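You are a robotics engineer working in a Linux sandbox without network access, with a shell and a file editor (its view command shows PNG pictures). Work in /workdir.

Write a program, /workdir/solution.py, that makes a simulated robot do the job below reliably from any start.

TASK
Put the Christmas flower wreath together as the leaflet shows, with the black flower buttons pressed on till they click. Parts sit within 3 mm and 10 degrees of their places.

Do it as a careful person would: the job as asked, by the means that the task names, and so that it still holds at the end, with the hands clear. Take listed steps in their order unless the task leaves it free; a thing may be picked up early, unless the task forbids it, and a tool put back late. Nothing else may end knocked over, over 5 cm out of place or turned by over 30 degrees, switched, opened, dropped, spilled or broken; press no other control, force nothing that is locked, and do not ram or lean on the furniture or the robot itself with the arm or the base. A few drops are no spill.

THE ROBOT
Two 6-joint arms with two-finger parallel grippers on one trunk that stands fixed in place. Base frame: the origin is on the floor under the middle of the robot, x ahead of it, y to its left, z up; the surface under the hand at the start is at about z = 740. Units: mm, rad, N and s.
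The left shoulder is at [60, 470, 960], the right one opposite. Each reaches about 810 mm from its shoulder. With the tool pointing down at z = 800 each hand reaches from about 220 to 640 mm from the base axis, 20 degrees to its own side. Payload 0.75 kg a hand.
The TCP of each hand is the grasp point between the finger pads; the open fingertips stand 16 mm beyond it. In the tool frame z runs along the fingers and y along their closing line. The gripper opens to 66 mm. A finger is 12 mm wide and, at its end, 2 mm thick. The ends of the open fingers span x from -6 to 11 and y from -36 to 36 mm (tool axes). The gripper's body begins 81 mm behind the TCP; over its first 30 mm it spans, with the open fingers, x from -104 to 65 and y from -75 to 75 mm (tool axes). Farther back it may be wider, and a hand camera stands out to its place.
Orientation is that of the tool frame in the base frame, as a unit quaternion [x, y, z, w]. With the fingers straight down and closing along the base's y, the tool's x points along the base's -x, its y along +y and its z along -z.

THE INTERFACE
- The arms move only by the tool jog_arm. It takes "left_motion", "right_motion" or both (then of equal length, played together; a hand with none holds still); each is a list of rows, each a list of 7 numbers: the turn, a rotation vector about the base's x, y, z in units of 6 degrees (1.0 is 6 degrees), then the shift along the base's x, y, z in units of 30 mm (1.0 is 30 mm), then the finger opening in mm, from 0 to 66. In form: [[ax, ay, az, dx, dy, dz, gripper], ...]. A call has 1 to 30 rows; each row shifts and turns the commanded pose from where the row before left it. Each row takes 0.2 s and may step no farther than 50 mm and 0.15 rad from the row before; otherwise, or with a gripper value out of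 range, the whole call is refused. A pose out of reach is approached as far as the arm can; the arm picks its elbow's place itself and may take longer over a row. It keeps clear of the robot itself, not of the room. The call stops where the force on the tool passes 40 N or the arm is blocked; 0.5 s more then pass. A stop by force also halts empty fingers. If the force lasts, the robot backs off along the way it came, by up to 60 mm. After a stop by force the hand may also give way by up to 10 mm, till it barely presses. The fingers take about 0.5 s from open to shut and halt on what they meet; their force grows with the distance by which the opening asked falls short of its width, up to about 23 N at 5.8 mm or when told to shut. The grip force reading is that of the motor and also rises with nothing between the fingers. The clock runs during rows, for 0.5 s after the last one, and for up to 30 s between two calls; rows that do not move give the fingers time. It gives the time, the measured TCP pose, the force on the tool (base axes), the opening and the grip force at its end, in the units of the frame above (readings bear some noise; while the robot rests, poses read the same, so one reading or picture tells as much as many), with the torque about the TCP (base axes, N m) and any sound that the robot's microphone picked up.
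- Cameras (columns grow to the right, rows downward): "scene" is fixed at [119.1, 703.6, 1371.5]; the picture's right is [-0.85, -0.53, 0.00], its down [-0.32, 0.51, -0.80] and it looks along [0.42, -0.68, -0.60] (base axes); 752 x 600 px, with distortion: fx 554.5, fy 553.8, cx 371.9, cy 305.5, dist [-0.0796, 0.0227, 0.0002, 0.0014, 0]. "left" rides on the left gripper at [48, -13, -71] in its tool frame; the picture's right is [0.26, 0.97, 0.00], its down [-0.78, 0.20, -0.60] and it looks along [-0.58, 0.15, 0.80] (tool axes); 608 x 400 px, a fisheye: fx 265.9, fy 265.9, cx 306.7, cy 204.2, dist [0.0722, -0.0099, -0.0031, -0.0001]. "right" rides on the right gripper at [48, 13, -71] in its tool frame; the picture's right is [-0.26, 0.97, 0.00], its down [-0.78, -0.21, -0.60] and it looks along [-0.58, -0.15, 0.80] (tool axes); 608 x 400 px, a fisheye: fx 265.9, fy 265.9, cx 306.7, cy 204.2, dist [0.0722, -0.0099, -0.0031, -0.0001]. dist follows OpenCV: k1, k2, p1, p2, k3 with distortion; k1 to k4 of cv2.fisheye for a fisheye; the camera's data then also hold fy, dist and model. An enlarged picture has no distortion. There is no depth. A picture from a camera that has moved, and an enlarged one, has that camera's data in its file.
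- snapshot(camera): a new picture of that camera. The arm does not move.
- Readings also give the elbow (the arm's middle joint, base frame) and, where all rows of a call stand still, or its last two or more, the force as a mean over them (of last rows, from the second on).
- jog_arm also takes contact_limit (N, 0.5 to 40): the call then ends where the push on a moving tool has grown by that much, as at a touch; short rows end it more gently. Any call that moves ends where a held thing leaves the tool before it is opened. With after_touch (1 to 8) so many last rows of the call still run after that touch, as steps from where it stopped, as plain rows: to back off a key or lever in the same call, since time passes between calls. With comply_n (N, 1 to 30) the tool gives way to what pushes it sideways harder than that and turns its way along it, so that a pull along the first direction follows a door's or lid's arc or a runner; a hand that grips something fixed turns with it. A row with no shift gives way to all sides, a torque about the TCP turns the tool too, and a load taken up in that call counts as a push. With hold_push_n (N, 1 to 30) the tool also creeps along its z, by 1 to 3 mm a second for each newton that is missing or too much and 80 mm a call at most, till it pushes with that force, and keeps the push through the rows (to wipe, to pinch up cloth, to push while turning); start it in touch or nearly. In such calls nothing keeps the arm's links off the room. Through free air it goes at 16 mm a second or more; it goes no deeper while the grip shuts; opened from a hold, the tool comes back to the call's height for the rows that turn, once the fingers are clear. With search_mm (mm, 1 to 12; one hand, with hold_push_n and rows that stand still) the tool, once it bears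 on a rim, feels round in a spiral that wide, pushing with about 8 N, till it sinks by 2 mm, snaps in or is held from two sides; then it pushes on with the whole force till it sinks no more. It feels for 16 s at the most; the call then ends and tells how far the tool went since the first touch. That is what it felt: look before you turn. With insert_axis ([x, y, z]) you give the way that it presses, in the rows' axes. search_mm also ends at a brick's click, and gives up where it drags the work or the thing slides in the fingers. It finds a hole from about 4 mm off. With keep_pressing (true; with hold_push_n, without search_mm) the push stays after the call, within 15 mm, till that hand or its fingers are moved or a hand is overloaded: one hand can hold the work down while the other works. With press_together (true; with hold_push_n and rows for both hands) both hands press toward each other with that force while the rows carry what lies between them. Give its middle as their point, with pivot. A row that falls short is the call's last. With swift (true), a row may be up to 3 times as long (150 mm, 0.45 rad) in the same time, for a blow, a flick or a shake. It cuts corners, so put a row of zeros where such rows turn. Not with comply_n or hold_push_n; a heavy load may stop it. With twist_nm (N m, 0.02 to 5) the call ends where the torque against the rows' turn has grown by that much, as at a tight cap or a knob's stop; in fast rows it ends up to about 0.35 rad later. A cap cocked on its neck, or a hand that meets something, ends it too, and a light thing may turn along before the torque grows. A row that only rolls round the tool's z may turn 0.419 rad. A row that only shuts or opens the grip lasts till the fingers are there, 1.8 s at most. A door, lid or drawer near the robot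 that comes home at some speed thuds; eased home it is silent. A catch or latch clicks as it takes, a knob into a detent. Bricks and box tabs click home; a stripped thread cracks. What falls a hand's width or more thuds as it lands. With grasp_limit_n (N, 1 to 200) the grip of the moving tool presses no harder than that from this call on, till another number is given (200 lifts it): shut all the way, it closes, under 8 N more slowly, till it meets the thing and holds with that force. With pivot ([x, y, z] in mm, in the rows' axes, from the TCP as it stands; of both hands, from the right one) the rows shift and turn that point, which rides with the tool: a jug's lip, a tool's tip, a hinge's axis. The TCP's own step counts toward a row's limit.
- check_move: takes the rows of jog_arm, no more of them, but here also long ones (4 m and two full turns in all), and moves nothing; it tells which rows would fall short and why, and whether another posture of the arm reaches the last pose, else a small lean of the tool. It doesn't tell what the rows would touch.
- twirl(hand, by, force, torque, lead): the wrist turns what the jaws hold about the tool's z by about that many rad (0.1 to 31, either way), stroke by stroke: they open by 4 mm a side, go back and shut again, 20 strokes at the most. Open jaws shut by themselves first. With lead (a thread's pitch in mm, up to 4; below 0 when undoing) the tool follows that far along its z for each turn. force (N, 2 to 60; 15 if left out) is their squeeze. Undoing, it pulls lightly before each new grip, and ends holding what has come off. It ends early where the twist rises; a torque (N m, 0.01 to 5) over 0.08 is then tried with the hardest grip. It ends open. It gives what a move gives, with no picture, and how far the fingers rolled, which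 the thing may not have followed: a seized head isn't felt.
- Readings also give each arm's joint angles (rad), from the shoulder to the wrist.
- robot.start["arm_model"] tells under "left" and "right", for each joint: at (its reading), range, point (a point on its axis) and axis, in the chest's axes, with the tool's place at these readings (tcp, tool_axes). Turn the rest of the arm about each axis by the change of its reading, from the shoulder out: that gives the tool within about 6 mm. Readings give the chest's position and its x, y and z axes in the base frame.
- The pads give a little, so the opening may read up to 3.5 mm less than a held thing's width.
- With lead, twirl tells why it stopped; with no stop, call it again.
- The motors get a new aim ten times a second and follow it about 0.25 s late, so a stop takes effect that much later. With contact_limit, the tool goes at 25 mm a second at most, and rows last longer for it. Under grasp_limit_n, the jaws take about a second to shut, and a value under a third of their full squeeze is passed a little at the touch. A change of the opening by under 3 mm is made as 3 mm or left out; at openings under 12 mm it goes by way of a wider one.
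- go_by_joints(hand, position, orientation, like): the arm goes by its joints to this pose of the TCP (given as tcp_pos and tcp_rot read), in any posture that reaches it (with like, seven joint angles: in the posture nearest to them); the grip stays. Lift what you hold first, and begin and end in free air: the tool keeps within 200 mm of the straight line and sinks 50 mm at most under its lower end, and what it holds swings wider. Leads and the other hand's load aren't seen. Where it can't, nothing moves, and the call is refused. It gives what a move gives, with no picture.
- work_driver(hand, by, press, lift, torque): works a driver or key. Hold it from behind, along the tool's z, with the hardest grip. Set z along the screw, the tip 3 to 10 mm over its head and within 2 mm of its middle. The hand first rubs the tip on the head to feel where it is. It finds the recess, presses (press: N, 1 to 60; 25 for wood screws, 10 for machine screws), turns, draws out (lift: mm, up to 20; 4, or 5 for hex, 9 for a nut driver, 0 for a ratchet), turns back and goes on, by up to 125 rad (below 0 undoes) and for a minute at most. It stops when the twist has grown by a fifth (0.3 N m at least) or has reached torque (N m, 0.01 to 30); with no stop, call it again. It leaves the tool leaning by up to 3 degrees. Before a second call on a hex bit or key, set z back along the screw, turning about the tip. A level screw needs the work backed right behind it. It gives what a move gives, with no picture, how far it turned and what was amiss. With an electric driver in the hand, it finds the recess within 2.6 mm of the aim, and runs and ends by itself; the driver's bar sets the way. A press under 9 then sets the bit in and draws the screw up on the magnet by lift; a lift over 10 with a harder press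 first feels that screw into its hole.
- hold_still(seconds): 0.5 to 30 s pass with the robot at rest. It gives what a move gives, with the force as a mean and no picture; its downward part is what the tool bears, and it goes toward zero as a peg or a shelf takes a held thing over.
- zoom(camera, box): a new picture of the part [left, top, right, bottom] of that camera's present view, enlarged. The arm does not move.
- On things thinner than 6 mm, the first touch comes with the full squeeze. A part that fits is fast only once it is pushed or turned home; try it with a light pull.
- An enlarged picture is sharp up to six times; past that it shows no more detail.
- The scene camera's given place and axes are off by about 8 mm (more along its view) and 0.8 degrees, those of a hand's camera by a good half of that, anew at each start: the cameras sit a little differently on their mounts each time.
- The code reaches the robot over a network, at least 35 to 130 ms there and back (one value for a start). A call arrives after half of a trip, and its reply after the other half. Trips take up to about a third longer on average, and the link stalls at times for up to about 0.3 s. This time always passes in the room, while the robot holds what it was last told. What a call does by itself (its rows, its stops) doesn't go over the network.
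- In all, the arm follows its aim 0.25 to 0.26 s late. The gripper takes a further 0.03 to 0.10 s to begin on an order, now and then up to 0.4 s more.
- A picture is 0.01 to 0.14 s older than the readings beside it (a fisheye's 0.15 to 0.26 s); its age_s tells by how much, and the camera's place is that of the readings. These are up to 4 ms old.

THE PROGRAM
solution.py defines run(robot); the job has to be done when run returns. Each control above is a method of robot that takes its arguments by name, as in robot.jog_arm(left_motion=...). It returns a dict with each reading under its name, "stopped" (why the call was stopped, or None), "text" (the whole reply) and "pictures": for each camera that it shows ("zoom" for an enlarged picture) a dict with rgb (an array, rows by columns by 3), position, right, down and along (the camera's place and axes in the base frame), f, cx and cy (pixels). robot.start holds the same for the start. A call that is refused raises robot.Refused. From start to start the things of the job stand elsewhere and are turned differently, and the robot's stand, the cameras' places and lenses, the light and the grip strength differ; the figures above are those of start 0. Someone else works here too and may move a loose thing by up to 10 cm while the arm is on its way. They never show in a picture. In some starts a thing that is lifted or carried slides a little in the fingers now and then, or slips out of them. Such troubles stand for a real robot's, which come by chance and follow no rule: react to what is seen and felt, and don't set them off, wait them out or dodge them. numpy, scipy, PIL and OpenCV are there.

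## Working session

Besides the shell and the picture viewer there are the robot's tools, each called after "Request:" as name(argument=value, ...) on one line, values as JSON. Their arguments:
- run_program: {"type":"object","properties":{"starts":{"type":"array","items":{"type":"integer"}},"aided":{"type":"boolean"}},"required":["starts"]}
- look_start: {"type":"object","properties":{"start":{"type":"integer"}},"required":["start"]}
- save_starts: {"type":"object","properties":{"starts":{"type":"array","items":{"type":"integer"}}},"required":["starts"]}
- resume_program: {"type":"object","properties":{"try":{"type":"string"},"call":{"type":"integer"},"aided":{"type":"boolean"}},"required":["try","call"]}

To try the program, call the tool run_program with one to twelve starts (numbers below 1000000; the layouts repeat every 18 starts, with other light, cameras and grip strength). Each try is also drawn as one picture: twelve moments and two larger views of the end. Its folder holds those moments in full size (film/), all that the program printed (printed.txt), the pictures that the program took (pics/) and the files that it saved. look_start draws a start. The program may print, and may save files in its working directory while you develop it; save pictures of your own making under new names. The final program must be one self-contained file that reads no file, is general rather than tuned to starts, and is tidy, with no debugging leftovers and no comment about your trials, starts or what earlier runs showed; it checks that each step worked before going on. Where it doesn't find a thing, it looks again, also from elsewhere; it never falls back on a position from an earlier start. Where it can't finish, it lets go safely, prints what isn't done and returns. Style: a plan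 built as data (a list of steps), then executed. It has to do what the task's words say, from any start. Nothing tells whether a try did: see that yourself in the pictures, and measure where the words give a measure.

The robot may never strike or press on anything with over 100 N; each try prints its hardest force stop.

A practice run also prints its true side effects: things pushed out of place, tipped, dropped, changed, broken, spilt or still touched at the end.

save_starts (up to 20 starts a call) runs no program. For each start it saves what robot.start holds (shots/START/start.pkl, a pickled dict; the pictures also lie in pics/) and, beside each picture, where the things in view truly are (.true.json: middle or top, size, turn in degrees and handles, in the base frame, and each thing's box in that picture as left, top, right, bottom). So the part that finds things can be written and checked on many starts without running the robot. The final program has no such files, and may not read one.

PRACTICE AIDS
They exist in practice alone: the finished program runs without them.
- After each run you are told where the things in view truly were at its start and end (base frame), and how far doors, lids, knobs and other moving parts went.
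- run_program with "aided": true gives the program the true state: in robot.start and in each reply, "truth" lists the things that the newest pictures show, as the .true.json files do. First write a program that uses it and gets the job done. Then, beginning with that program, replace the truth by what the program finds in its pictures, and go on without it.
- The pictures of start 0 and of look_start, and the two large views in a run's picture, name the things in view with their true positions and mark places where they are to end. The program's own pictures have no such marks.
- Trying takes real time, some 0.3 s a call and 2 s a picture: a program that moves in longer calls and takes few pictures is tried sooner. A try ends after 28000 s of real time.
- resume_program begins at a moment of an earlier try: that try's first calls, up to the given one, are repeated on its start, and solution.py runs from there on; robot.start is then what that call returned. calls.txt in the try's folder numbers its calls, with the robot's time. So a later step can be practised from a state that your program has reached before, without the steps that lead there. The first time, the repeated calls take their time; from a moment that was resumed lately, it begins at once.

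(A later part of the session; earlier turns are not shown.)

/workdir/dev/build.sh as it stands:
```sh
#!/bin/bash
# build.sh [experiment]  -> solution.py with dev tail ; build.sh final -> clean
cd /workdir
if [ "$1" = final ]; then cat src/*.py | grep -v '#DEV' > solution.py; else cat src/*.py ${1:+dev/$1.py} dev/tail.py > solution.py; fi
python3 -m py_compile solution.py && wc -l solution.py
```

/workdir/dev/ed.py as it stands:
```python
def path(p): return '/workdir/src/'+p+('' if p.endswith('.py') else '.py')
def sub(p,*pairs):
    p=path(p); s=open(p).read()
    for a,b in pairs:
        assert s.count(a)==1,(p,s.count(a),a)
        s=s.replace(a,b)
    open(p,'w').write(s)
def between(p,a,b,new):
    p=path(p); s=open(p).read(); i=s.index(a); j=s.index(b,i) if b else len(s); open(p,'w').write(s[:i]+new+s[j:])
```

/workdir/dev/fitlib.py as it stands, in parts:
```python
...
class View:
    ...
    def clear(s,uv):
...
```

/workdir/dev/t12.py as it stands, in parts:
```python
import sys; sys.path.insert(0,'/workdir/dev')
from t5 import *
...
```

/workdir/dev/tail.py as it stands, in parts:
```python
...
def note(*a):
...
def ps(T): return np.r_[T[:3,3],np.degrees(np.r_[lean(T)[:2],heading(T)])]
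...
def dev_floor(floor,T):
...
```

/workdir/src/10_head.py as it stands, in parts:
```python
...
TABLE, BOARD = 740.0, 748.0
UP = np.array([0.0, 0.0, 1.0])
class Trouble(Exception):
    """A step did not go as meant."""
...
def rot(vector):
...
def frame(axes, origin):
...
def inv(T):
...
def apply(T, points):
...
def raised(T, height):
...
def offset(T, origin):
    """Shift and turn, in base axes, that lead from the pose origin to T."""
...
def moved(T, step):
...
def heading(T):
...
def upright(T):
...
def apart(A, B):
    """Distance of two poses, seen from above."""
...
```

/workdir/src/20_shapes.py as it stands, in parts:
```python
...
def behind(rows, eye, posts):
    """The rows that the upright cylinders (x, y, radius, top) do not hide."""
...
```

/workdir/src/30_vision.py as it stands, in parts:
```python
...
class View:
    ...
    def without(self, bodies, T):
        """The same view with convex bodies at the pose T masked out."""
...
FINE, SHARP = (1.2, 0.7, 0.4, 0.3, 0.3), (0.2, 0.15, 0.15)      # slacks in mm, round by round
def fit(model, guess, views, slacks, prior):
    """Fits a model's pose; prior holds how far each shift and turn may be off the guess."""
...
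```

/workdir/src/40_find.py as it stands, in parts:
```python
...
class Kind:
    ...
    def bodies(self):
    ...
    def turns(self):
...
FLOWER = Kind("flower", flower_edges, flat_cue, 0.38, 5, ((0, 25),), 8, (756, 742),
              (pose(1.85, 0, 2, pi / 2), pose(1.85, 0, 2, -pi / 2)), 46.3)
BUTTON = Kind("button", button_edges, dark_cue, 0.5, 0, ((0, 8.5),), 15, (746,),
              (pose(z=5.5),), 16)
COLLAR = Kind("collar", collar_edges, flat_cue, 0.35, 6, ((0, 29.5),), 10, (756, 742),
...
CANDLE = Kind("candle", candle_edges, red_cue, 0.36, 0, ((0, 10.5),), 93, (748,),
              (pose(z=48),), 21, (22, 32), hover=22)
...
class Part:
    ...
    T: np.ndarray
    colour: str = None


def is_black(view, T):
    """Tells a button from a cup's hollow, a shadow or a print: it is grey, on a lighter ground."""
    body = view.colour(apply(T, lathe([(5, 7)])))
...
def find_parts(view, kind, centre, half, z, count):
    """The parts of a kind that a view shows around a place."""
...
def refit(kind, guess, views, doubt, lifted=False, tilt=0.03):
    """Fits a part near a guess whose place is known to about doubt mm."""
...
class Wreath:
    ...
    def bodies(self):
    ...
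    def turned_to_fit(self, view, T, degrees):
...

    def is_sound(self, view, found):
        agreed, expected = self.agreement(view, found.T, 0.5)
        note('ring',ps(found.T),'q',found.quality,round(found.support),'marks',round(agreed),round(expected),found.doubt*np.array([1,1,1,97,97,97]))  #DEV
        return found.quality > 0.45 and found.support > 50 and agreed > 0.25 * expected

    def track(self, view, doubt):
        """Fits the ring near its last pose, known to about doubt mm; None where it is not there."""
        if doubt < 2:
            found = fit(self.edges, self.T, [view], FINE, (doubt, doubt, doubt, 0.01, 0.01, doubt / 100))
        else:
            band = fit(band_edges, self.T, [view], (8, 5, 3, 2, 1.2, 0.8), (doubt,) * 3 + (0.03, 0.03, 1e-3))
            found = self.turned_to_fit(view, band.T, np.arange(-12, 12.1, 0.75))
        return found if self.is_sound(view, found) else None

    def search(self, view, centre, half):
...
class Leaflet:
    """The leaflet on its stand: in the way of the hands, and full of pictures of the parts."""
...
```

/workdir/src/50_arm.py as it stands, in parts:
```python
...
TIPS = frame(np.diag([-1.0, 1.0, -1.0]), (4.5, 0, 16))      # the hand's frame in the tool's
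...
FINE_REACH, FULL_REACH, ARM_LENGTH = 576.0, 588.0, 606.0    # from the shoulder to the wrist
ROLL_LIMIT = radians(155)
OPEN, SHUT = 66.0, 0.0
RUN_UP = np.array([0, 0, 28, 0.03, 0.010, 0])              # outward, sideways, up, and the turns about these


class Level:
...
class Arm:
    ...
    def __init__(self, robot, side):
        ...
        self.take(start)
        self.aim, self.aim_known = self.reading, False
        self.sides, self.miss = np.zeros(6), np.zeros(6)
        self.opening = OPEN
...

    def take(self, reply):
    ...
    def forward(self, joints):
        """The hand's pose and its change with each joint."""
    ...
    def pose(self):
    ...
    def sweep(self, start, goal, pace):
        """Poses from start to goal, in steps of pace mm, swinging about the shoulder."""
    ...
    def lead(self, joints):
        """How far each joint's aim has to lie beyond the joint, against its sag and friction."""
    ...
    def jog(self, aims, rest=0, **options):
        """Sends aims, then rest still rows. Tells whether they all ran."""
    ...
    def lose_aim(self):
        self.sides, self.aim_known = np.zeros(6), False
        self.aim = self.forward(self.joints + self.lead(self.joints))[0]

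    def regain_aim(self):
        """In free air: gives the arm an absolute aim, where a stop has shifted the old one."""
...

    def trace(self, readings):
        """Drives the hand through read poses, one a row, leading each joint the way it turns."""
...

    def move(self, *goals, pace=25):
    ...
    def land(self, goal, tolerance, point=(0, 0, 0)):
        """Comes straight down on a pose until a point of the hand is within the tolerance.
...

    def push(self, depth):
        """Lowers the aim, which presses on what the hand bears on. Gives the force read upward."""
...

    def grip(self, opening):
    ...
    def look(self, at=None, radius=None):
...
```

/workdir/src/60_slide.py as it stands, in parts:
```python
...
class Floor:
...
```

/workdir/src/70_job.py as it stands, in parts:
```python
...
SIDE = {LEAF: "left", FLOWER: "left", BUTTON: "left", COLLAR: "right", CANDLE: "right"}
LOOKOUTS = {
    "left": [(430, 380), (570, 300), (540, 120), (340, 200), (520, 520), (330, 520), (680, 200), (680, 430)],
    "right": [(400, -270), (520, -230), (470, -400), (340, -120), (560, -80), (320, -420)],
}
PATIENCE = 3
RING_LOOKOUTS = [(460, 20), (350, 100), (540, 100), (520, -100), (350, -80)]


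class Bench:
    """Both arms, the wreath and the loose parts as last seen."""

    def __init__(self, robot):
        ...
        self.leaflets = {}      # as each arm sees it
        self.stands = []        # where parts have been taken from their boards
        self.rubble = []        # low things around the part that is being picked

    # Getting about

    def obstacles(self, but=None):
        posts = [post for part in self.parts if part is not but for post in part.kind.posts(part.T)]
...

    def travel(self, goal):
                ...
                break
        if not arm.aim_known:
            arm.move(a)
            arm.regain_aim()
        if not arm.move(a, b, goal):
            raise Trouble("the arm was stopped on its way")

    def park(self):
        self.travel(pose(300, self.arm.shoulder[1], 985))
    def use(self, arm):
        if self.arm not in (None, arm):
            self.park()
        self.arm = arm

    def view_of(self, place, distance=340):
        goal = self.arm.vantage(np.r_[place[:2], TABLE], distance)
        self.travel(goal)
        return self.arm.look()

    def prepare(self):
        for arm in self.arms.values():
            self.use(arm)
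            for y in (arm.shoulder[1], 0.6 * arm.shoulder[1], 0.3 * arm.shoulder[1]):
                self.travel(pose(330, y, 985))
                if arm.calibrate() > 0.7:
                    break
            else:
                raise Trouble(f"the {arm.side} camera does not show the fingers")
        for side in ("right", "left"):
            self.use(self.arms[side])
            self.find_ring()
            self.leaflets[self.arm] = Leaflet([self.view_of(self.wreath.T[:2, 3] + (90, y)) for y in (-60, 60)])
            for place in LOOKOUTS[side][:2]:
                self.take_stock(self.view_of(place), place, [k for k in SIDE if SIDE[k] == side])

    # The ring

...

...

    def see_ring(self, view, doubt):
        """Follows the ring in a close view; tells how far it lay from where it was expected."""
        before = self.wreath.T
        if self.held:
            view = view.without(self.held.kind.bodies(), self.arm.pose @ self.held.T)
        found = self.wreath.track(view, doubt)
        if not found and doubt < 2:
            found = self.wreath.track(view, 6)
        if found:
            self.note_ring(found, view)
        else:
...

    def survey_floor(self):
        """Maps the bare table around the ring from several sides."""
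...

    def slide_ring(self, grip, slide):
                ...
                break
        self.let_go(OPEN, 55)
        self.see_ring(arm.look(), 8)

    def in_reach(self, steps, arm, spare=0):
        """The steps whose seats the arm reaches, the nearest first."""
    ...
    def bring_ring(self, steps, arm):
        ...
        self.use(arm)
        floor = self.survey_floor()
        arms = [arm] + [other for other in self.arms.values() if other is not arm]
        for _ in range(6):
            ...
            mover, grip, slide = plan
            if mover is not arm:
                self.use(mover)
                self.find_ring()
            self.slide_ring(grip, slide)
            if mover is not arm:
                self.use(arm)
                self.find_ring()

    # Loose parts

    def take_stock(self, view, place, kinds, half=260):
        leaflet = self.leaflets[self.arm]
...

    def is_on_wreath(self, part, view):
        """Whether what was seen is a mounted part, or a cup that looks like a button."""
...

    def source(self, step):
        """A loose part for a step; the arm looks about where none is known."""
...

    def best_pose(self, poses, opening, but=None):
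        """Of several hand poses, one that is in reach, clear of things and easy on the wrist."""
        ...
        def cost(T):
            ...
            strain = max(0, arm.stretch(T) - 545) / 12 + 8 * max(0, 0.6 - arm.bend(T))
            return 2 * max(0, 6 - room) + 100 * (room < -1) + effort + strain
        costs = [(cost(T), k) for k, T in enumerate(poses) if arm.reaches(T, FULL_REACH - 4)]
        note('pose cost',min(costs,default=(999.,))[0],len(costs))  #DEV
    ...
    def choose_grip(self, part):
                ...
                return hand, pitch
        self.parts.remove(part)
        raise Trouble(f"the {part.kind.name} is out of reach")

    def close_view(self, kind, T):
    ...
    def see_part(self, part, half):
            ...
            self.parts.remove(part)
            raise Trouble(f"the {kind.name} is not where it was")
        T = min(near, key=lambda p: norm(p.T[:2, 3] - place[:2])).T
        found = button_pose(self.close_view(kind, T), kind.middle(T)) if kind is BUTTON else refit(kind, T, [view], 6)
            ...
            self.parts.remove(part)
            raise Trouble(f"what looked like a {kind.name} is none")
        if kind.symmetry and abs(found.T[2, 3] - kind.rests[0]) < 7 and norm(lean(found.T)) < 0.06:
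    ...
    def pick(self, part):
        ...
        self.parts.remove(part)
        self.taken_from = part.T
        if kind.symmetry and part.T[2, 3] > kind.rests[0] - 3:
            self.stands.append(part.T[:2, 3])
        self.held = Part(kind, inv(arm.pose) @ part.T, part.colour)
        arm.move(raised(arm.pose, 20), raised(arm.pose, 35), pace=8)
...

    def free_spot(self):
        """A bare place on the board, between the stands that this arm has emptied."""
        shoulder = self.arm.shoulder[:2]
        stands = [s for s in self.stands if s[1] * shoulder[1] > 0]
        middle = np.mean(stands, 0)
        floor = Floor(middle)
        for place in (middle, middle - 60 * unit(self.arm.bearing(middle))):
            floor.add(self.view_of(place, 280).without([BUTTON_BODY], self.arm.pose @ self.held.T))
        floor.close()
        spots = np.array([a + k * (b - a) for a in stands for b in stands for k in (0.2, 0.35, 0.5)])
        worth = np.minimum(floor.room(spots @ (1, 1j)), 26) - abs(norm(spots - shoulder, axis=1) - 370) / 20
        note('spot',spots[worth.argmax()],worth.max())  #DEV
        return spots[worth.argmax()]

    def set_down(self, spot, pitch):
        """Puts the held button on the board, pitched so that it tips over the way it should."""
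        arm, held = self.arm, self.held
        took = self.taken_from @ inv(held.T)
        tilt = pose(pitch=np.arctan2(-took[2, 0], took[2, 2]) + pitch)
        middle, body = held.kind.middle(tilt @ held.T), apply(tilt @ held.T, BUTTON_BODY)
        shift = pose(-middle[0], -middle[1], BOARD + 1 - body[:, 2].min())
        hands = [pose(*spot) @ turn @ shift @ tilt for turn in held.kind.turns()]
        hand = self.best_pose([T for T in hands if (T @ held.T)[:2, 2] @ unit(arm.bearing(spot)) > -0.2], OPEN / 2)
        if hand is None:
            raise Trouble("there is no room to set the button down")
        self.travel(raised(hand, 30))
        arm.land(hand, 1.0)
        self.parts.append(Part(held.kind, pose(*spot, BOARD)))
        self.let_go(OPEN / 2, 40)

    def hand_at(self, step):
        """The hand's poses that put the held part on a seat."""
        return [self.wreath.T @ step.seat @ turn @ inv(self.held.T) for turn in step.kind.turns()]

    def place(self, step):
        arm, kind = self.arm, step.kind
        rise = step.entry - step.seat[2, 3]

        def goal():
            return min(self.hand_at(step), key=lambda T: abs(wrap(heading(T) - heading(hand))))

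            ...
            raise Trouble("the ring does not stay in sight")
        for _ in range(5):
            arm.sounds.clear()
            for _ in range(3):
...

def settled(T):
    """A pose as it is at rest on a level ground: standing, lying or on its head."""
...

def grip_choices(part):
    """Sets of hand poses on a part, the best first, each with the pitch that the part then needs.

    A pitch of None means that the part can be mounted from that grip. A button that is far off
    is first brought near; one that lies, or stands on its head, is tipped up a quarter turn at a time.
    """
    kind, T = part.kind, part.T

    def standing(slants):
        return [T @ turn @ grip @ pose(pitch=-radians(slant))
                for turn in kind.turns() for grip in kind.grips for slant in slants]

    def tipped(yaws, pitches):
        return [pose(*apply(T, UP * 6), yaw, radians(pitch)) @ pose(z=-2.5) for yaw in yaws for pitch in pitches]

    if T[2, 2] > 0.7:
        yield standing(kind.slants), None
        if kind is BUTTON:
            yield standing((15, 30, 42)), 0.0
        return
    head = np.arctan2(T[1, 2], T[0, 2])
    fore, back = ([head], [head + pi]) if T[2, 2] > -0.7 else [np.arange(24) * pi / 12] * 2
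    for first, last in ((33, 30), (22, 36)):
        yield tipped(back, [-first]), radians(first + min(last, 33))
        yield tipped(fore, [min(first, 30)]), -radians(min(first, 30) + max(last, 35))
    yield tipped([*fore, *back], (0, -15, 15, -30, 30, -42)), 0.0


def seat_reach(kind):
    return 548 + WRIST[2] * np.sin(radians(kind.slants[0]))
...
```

```bash
cd /workdir && cp -r src dev/src_029 && cat > /tmp/e.py <<'E'
import sys; sys.path.insert(0,'/workdir/dev')
from ed import *
# ---- arm
sub('50_arm',
("""        self.aim, self.aim_known = self.reading, False
""","""        self.aim = self.reading
"""),
("""        self.sides, self.aim_known = np.zeros(6), False
        self.aim = self.forward(self.joints + self.lead(self.joints))[0]
""","""        self.sides = np.zeros(6)
        self.aim = self.forward(self.joints + self.lead(self.joints))[0]
"""))
between('50_arm','    def regain_aim(self):','    def trace(self','''    def renew_aim(self):
        """In free air: sends the aim as an absolute pose, since rows and stops let it drift."""
        tool = self.aim @ inv(TIPS)
        try:
            self.take(self.robot.go_by_joints(
                hand=self.side, position=tool[:3, 3].tolist(), like=list(self.reply[self.side + "_joint angles"]),
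                orientation=Rotation.from_matrix(tool[:3, :3]).as_quat().tolist()))
        except self.robot.Refused:
            return
        if self.reply["stopped"]:
            self.lose_aim()

''')
between('50_arm','        for _ in range(5):\n            aim = moved(wanted','    def push(self','''        for attempt in range(5):
            aim = moved(wanted, -radial @ self.miss)
            descent = [moved(aim, radial @ RUN_UP * k) @ inv(at) for k in (1, 1, 0.72, 0.46, 0.25, 0.1, 0.02, 0)]
            free = self.trace(self.sweep(self.reading, descent[0], 20) + descent[1:])
            error = offset(self.reading @ at, wanted)
            note('land',(radial.T@error)*[1,1,1,1e3,1e3,1e3],self.miss*[1,1,1,1e3,1e3,1e3])  #DEV
            if not free or (attempt and error[2] > 5.5):
                raise Trouble("the hand was stopped on its way down")
            self.miss += 0.4 * radial.T @ np.clip(error, -MOST_MISS, MOST_MISS)
            self.miss = np.clip(self.miss, -MOST_MISS, MOST_MISS)
            if norm(error[:2]) < tolerance and abs(error[2]) < 0.5 + tolerance and norm(error[3:]) < 0.025:
                return

    def sink(self, depth, first, step):
        """Goes on straight down, in steps, until it has gone that deep or the hand stays behind."""
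        aim, top = self.aim, self.reading[2, 3]
        for sunk in np.linspace(min(first, depth), depth, max(int((depth - first) / step) + 2, 1)):
            free = self.jog([raised(aim, -z) for z in np.linspace(aim[2, 3] - self.aim[2, 3], sunk, 4)[1:]], rest=1)
            note('sink',sunk,self.reading[2,3]-top+sunk)  #DEV
            if not free or self.reading[2, 3] > top - sunk + 4:
                return

''')
sub('50_arm',("""RUN_UP = np.array([0, 0, 28, 0.03, 0.010, 0])              # outward, sideways, up, and the turns about these
""","""RUN_UP = np.array([0, 0, 28, 0.03, 0.010, 0])               # outward, sideways, up, and the turns about these
MOST_MISS = np.array([6, 6, 6, 0.04, 0.04, 0.04])
"""))
# ---- find
sub('40_find',
("(pose(1.85, 0, 2, pi / 2), pose(1.85, 0, 2, -pi / 2)), 46.3)","(pose(1.85, 0, 2, pi / 2), pose(1.85, 0, 2, -pi / 2)), 46.3, (0, 10))"),
("(pose(z=5.5),), 16)","(pose(z=4.2),), 16)"),
("""    colour: str = None


def is_black""","""    colour: str = None
    side: str = None        # the arm whose camera gave its pose


def is_black"""),
("""    def is_sound(self, view, found):
""","""    def is_sound(self, view, found, excused=0):
"""),
("agreed > 0.25 * expected\n","agreed > 0.25 * expected - excused\n"),
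("""            found = fit(self.edges, self.T, [view], FINE, (doubt, doubt, doubt, 0.01, 0.01, doubt / 100))
        else:
            band = fit(band_edges, self.T, [view], (8, 5, 3, 2, 1.2, 0.8), (doubt,) * 3 + (0.03, 0.03, 1e-3))
            found = self.turned_to_fit(view, band.T, np.arange(-12, 12.1, 0.75))
        return found if self.is_sound(view, found) else None
""","""            found = fit(self.edges, self.T, [view], FINE, (doubt, doubt, doubt, 0.01, 0.01, doubt / 100))
            return found if self.is_sound(view, found, 8) else self.track(view, 6)
        band = fit(band_edges, self.T, [view], (8, 5, 3, 2, 1.2, 0.8), (doubt,) * 3 + (0.03, 0.03, 1e-3))
        found = self.turned_to_fit(view, band.T, np.arange(-12, 12.1, 0.75))
        return found if self.is_sound(view, found, -3) else None
"""))
# ---- job
between('70_job','LOOKOUTS = {','class Bench','''LOOKOUTS = {
    "left": [(430, 380), (570, 300), (540, 120), (340, 200), (520, 560), (330, 540), (680, 200), (680, 450), (400, 0)],
    "right": [(400, -270), (520, -230), (470, -480), (340, -120), (560, -50), (320, -420), (660, -300), (400, 0)],
}
RING_LOOKOUTS = [(460, 20), (350, 100), (540, 100), (520, -100), (350, -80)]
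PITCH_RANGE = radians([-42, 33])    # of a hand close above the table
PATIENCE = 10                       # rounds of work that may pass without a part going on


''')
between('70_job','        self.stands = []','    # Getting about','''        self.rubble = []        # low things around the part that is being picked
        self.setbacks = []      # hand poses at which a pick went wrong
        self.stray = None       # where a part has last been dropped or set down

''')
sub('70_job',
("""        if not arm.aim_known:
            arm.move(a)
            arm.regain_aim()
        if not arm.move(a, b, goal):
            raise Trouble("the arm was stopped on its way")
""","""        if not arm.move(a, b, goal):
            raise Trouble("the arm was stopped on its way")
        arm.renew_aim()
"""),
("""        if self.arm not in (None, arm):
            self.park()
        self.arm = arm
""","""        if arm is not self.arm:
            self.park()
            self.arm = arm
            self.find_ring()
"""))
between('70_job','    def prepare(self):','    # The ring','''    def prepare(self):
        for arm in self.arms.values():
            self.arm = arm
            for y in (arm.shoulder[1], 0.6 * arm.shoulder[1], 0.3 * arm.shoulder[1]):
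                self.travel(pose(330, y, 985))
                if arm.calibrate() > 0.7:
                    break
            else:
                raise Trouble(f"the {arm.side} camera does not show the fingers")
            self.park()
        self.find_ring()
        for side in ("right", "left"):
            self.use(self.arms[side])
            self.leaflets[self.arm] = Leaflet([self.view_of(self.wreath.T[:2, 3] + (90, y)) for y in (-60, 60)])
            self.restock()

''')
between('70_job','    def see_ring(self','    def survey_floor','''    def see_ring(self, view, doubt):
        """Follows the ring in a close view; tells how far it lay from where it was expected."""
        before = self.wreath.T
        found = self.wreath.track(view, doubt)
        if not found:
            return np.inf
        self.note_ring(found, view)
        return apart(before, self.wreath.T)

''')
sub('70_job',
("""        goal = self.arm.vantage(np.r_[place[:2], TABLE], distance)
        self.travel(goal)
        return self.arm.look()
""","""        self.travel(self.arm.vantage(np.r_[place[:2], TABLE], distance))
        return self.past_held(self.arm.look())

    def past_held(self, view):
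        return view.without(self.held.kind.bodies(), self.arm.pose @ self.held.T) if self.held else view
"""),
("""        self.let_go(OPEN, 55)
        self.see_ring(arm.look(), 8)
""","""        self.let_go(OPEN, 55)
        if self.see_ring(arm.look(), 8) == np.inf:
            self.find_ring()
"""),
("""        self.use(arm)
        floor = self.survey_floor()
""","""        floor = self.survey_floor()
"""),
("""            if mover is not arm:
                self.use(mover)
                self.find_ring()
            self.slide_ring(grip, slide)
            if mover is not arm:
                self.use(arm)
                self.find_ring()
""","""            self.use(mover)
            self.slide_ring(grip, slide)
            self.use(arm)
"""))
between('70_job','    def take_stock(self','    def is_on_wreath','''    def take_stock(self, place, kinds, distance=340):
        arm, leaflet = self.arm, self.leaflets[self.arm]
        view = self.view_of(place, distance).without(leaflet.bodies(), leaflet.T)
        for kind in kinds:
            for part in find_parts(view, kind, place, 260, kind.rests[0], 30 if kind is BUTTON else 8):
                if norm(part.T[:2, 3] - arm.shoulder[:2]) < FARTHEST and not self.is_on_wreath(part, view):
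                    part.side = arm.side
                    self.parts = [p for p in self.parts if p.kind is not kind or apart(p.T, part.T) > 22] + [part]

    def restock(self):
        """Looks anew at the parts on this arm's side."""
        side = self.arm.side
        kinds = {step.kind for stage in PLAN for step in stage if step not in self.wreath.done}
        self.parts = [part for part in self.parts if part.side != side]
        for place in LOOKOUTS[side][:2]:
            self.take_stock(place, [kind for kind in SIDE if kind in kinds and SIDE[kind] == side])

''')
between('70_job','    def source(self','    def best_pose','''    def loose(self, steps):
        return [p for p in self.parts if any(p.kind is s.kind and p.colour == s.colour for s in steps)]

    def source(self, steps):
        """The loose part to take next for one of the steps; the arms look about where none is known."""
        kind = steps[0].kind
        for side in sorted(LOOKOUTS, key=lambda side: side != SIDE[kind]):
            for place in LOOKOUTS[side]:
                if not self.loose(steps):
                    self.use(self.arms[side])
                    self.take_stock(place, [kind])
        if not self.loose(steps):
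            raise Trouble(f"no loose {kind.name} is to be seen")

        def rank(part):
            near = self.arms[part.side].shoulder[:2] if self.stray is None else self.stray
            return sum(apart(part.T, T) < 35 for T in self.setbacks), norm(part.T[:2, 3] - near)
        return min(self.loose(steps), key=rank)

''')
sub('70_job',
("""            return 2 * max(0, 6 - room) + 100 * (room < -1) + effort + strain
""","""            tried = sum(apart(T, other) < 35 and norm(offset(T, other)[3:]) < 0.3 for other in self.setbacks)
            return 2 * max(0, 6 - room) + 100 * (room < -1) + effort + strain + 4 * tried * bool(but)
"""),
("""        self.parts.remove(part)
        raise Trouble(f"the {part.kind.name} is out of reach")
""","""        raise Trouble(f"the {part.kind.name} is out of reach")
"""),
("""            self.parts.remove(part)
            raise Trouble(f"the {kind.name} is not where it was")
""","""            raise Trouble(f"the {kind.name} is not where it was")
"""),
("""            self.parts.remove(part)
            raise Trouble(f"what looked like""","""            raise Trouble(f"what looked like"""),
("""        self.taken_from = part.T
        if kind.symmetry and part.T[2, 3] > kind.rests[0] - 3:
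            self.stands.append(part.T[:2, 3])
""",""))
between('70_job','    def free_spot(self','def settled','''    def free_spot(self):
        """A bare place on the table, on the outer side of this arm's board."""
        outward = np.sign(self.arm.shoulder[1])
        floor = Floor((440, outward * 580))
        for x in (440, 350):
            floor.add(self.view_of((x, outward * 580), 300))
        floor.close()
        spots = np.add.outer(np.arange(370, 521, 10), 1j * outward * np.arange(450, 691, 10)).ravel()
        worth = np.minimum(floor.room(spots), 80) - abs(spots - complex(420, outward * 520)) / 10
        dev_floor(floor,None)  #DEV
        note('spot',spots[worth.argmax()],floor.room(spots)[worth.argmax()])  #DEV
        return np.array([spots[worth.argmax()].real, spots[worth.argmax()].imag])

    def set_down(self, pitch=None):
        """Puts the held part on the table with the hand at that pitch, or else upright."""
        arm, held, kind = self.arm, self.held, self.held.kind
        spot = self.free_spot()
        if pitch is None:
            pitch = -np.arctan2(held.T[0, 2], held.T[2, 2])
            pitch = pitch if kind is CANDLE else np.clip(pitch, *PITCH_RANGE)
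        tilted = pose(pitch=pitch) @ held.T
        middle, bottom = kind.middle(tilted), apply(tilted, np.vstack(kind.bodies()))[:, 2].min()
        hands = [pose(*spot, TABLE, k * pi / 12) @ pose(-middle[0], -middle[1], -bottom, 0, pitch) for k in range(24)]
        hand = self.best_pose(hands, OPEN)
        if hand is None:
            raise Trouble(f"there is no room to set the {kind.name} down")
        self.travel(raised(hand, 40))
        arm.land(raised(hand, 8), 2)
        arm.sink(24, 6, 2)
        arm.push(-4)
        self.parts.append(Part(kind, pose(*spot, TABLE), held.colour, arm.side))
        self.stray = spot
        self.let_go(opening_for(kind), kind.height + 25)

    # Mounting

    def hand_at(self, step):
        """The hand's poses that put the held part on a seat."""
        return [self.wreath.T @ step.seat @ turn @ inv(self.held.T) for turn in step.kind.turns()]

    def observe(self, doubt, lifted=True):
        """Measures the held part and the ring; tells whether the ring is where it was expected."""
        view = self.arm.look()
        self.see_held(view, lifted)
        return self.see_ring(self.past_held(view), doubt) < 15

    def insert(self, step):
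        """Lines the held part up over its seat and lowers it. Tells whether it has gone on."""
        arm, kind = self.arm, step.kind
        rise = step.entry - step.seat[2, 3]

        def goal():
            return min(self.hand_at(step), key=lambda T: norm(offset(T, arm.pose)[3:]))

        def misfit():
            error = offset(arm.pose @ self.held.T, goal() @ self.held.T)
            note('misfit',rot(-UP*heading(arm.pose))@error[:3],np.degrees(error[3:]))  #DEV
            return error

        for attempt in range(4):
            arm.land(raised(goal(), rise + 4), 0.6, self.held.T[:3, 3])
            if not self.observe(1):
                return False
            error = misfit()
            if norm(error[:2]) < 0.8 + 0.2 * attempt and norm(error[3:]) < 0.04:
                break
        else:
            return False
        arm.sounds.clear()
        arm.sink(error[2] + (-2 if kind is BUTTON else 2), 9, 6)
        self.observe(1, lifted=False)
        error = misfit()
        if norm(error[:2]) < 3 and error[2] < {BUTTON: 5.5, CANDLE: 4.5}.get(kind, 3.3):
            return True
        arm.move(raised(goal(), rise + 8), pace=6)
        return False

    def place(self, step):
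        arm, kind = self.arm, step.kind
        for attempt in range(8):
            hand = self.best_pose(self.hand_at(step), kind.width + 8)
            if hand is None:
                raise Trouble("the seat is out of reach")
            self.travel(raised(hand, step.entry - step.seat[2, 3] + 32 + 25 * (attempt % 3)))
            if not self.observe(6):
                self.find_ring()
            elif self.insert(step):
                break
        else:
            raise Trouble(f"the {kind.name} does not go on")
        if kind is BUTTON:
            self.press()
        self.let_go(kind.width + 10, max(35, kind.height - kind.grips[0][2, 3] + 12))
        if kind is BUTTON:
            self.click_home(step)
        self.check(step)

    def has_clicked(self):
        return self.arm.sounds[-1:] not in ([], ["pop"])

    def press(self):
        """Presses down harder and harder until it clicks, then takes the push back."""
        arm, depth = self.arm, 0
        while depth < 60 and not self.has_clicked():
            force = arm.push(2.5)
            depth += 2.5
            note('push',depth,force,ps(arm.pose))  #DEV
            if force > 36 or arm.reply["stopped"]:
                break
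        if not arm.reply["stopped"]:
            arm.push(-depth)

    def click_home(self, step):
        """Presses with shut fingertips on a button that sits on its peg and has not clicked."""
        arm = self.arm
        for _ in range(3):
            if self.has_clicked():
                return
            arm.grip(SHUT)
            self.see_ring(arm.look(), 1.5)
            top = apply(self.wreath.T @ step.seat, UP * (BUTTON.height + 6))
            arm.land(pose(*top, heading(arm.pose)), 0.8)
            self.press()
            self.let_go(opening_for(BUTTON), 30)

    def check(self, step):
        """Counts a step as done if its part is seen to sit in its place, or has clicked home."""
        kind, view = step.kind, self.arm.look()
        self.wreath.done.append(step)
        if self.see_ring(view, 1.5) == np.inf:
            self.find_ring()
            self.travel(self.arm.vantage(apply(self.wreath.T, step.seat[:3, 3]), 190))
            view = self.arm.look()
            self.see_ring(view, 6)
        seat = self.wreath.T @ step.seat
        found = refit(kind, seat, [self.close_view(kind, seat) if kind is BUTTON else view], 3)
        error = offset(found.T, seat)
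        note('CHECK',step.kind.name,ps(inv(seat)@found.T),found.quality)  #DEV
        seated = found.quality > kind.least and norm(error[:3]) < 2.8 and norm(error[3:]) < radians(8)
        if not (self.has_clicked() if kind is BUTTON else seated):
            self.wreath.done.remove(step)
            self.stray = seat[:2, 3]
            raise Trouble(f"the {kind.name} does not sit in its place")
        self.stray, self.setbacks = None, []

    # The course of the work

    def advance(self, todo):
        """Mounts one of the parts that are still to go on, or lays it better for that."""
        arm = self.arms[self.source(todo).side]
        self.use(arm)
        todo = [step for step in todo if any(part.side == arm.side for part in self.loose([step]))]
        if not self.in_reach(todo, arm, 12):
            self.bring_ring(todo, arm)
        if not self.in_reach(todo, arm, 12):
            raise Trouble("the ring cannot be brought within reach")
        step = self.in_reach(todo, arm, 12)[0]
        note('STEP',step.kind.name,step.colour,ps(step.seat))  #DEV
        part = self.source([step])
        try:
            pitch = self.pick(part)
        except Trouble:
            self.setbacks.append(frame(arm.pose[:3, :3], part.T[:3, 3]))
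            raise
        if pitch is None:
            self.place(step)
        else:
            self.set_down(pitch)

    def empty_hand(self):
        arm = self.arm
        if self.held and arm.gap > 5:
            arm.move(raised(arm.pose, 40), pace=8)
            try:
                self.set_down()
            except Trouble as trouble:
                note('TROUBLE in set_down',trouble)  #DEV
                if arm.gap > 5:
                    arm.sink(arm.pose[2, 3] - TABLE, 5, 5)
        if self.held:
            self.stray = arm.pose[:2, 3]
        self.let_go(min(max(arm.opening, arm.gap + 14), OPEN), 40 * (arm.pose[2, 3] < TABLE + 120))

    def recover(self, kind):
        """After a setback: frees the hand and looks at everything anew."""
        self.empty_hand()
        self.find_ring()
        self.restock()
        if self.stray is not None:
            self.take_stock(self.stray, [kind], 260)

    def withdraw(self):
        """Leaves both hands empty and clear of the work."""
        try:
            self.empty_hand()
            self.park()
        except (Trouble, self.robot.Refused) as trouble:
            print(f"The {self.arm.side} arm is not parked, because {trouble}.")

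    def work_through(self, stage):
        idle, trouble = 0, None
        while todo := [step for step in stage if step not in self.wreath.done]:
            if idle == PATIENCE:
                raise trouble or Trouble(f"the {todo[0].kind.name} will not stand up")
            count = len(self.wreath.done)
            try:
                if trouble:
                    self.recover(todo[0].kind)
                trouble = None
                self.advance(todo)
            except Trouble as setback:
                note('TROUBLE',setback)  #DEV
                trouble = setback
            idle = 0 if len(self.wreath.done) > count else idle + 1


''')
between('70_job','def grip_choices','def seat_reach','''def grip_choices(part):
    """Sets of hand poses on a part, the best first, each with the pitch to set the part down with.

    A pitch of None means that the part can be mounted from that grip. A part that is far off is
    first brought near. A button that lies, or stands on its head, is tipped up a quarter turn at a time.
    """
    kind, T = part.kind, part.T

    def standing(slants):
        return [T @ turn @ grip @ pose(pitch=-radians(slant))
                for turn in kind.turns() for grip in kind.grips for slant in slants]

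    def tipped(yaws, pitch):
        return [pose(*apply(T, UP * 6), yaw, radians(pitch)) @ pose(z=-2.5) for yaw in yaws]

    if T[2, 2] > 0.7:
        yield standing(kind.slants), None
        for slant in (15, 30, 42):
            yield standing([slant]), -radians(slant)
        return
    head = np.arctan2(T[1, 2], T[0, 2])
    fore, back = ([head], [head + pi]) if T[2, 2] > -0.7 else [np.arange(24) * pi / 12] * 2
    for yaws, taken, left in ((back, -33, 30), (fore, 30, -35), (back, -25, 33), (fore, 22, -40)):
        yield tipped(yaws, taken), radians(left)
    for pitch in (0, -15, 15, -30, 30, -42):
        yield tipped([*fore, *back], pitch), radians(pitch)


''')
sub('50_arm',("ROLL_LIMIT = radians(155)\n","FARTHEST = 720.0                                            # from the shoulder to a part, with a leaning hand\nROLL_LIMIT = radians(155)\n"))
E
python3 /tmp/e.py && dev/build.sh
```

```text
1868 solution.py
```

```bash
cd /workdir && grep -n "aim_known\|regain_aim\|taken_from\|self.stands\|put_back\|lower_until" solution.py; python3 -c "import solution" && echo ok
```

```text
ok
```

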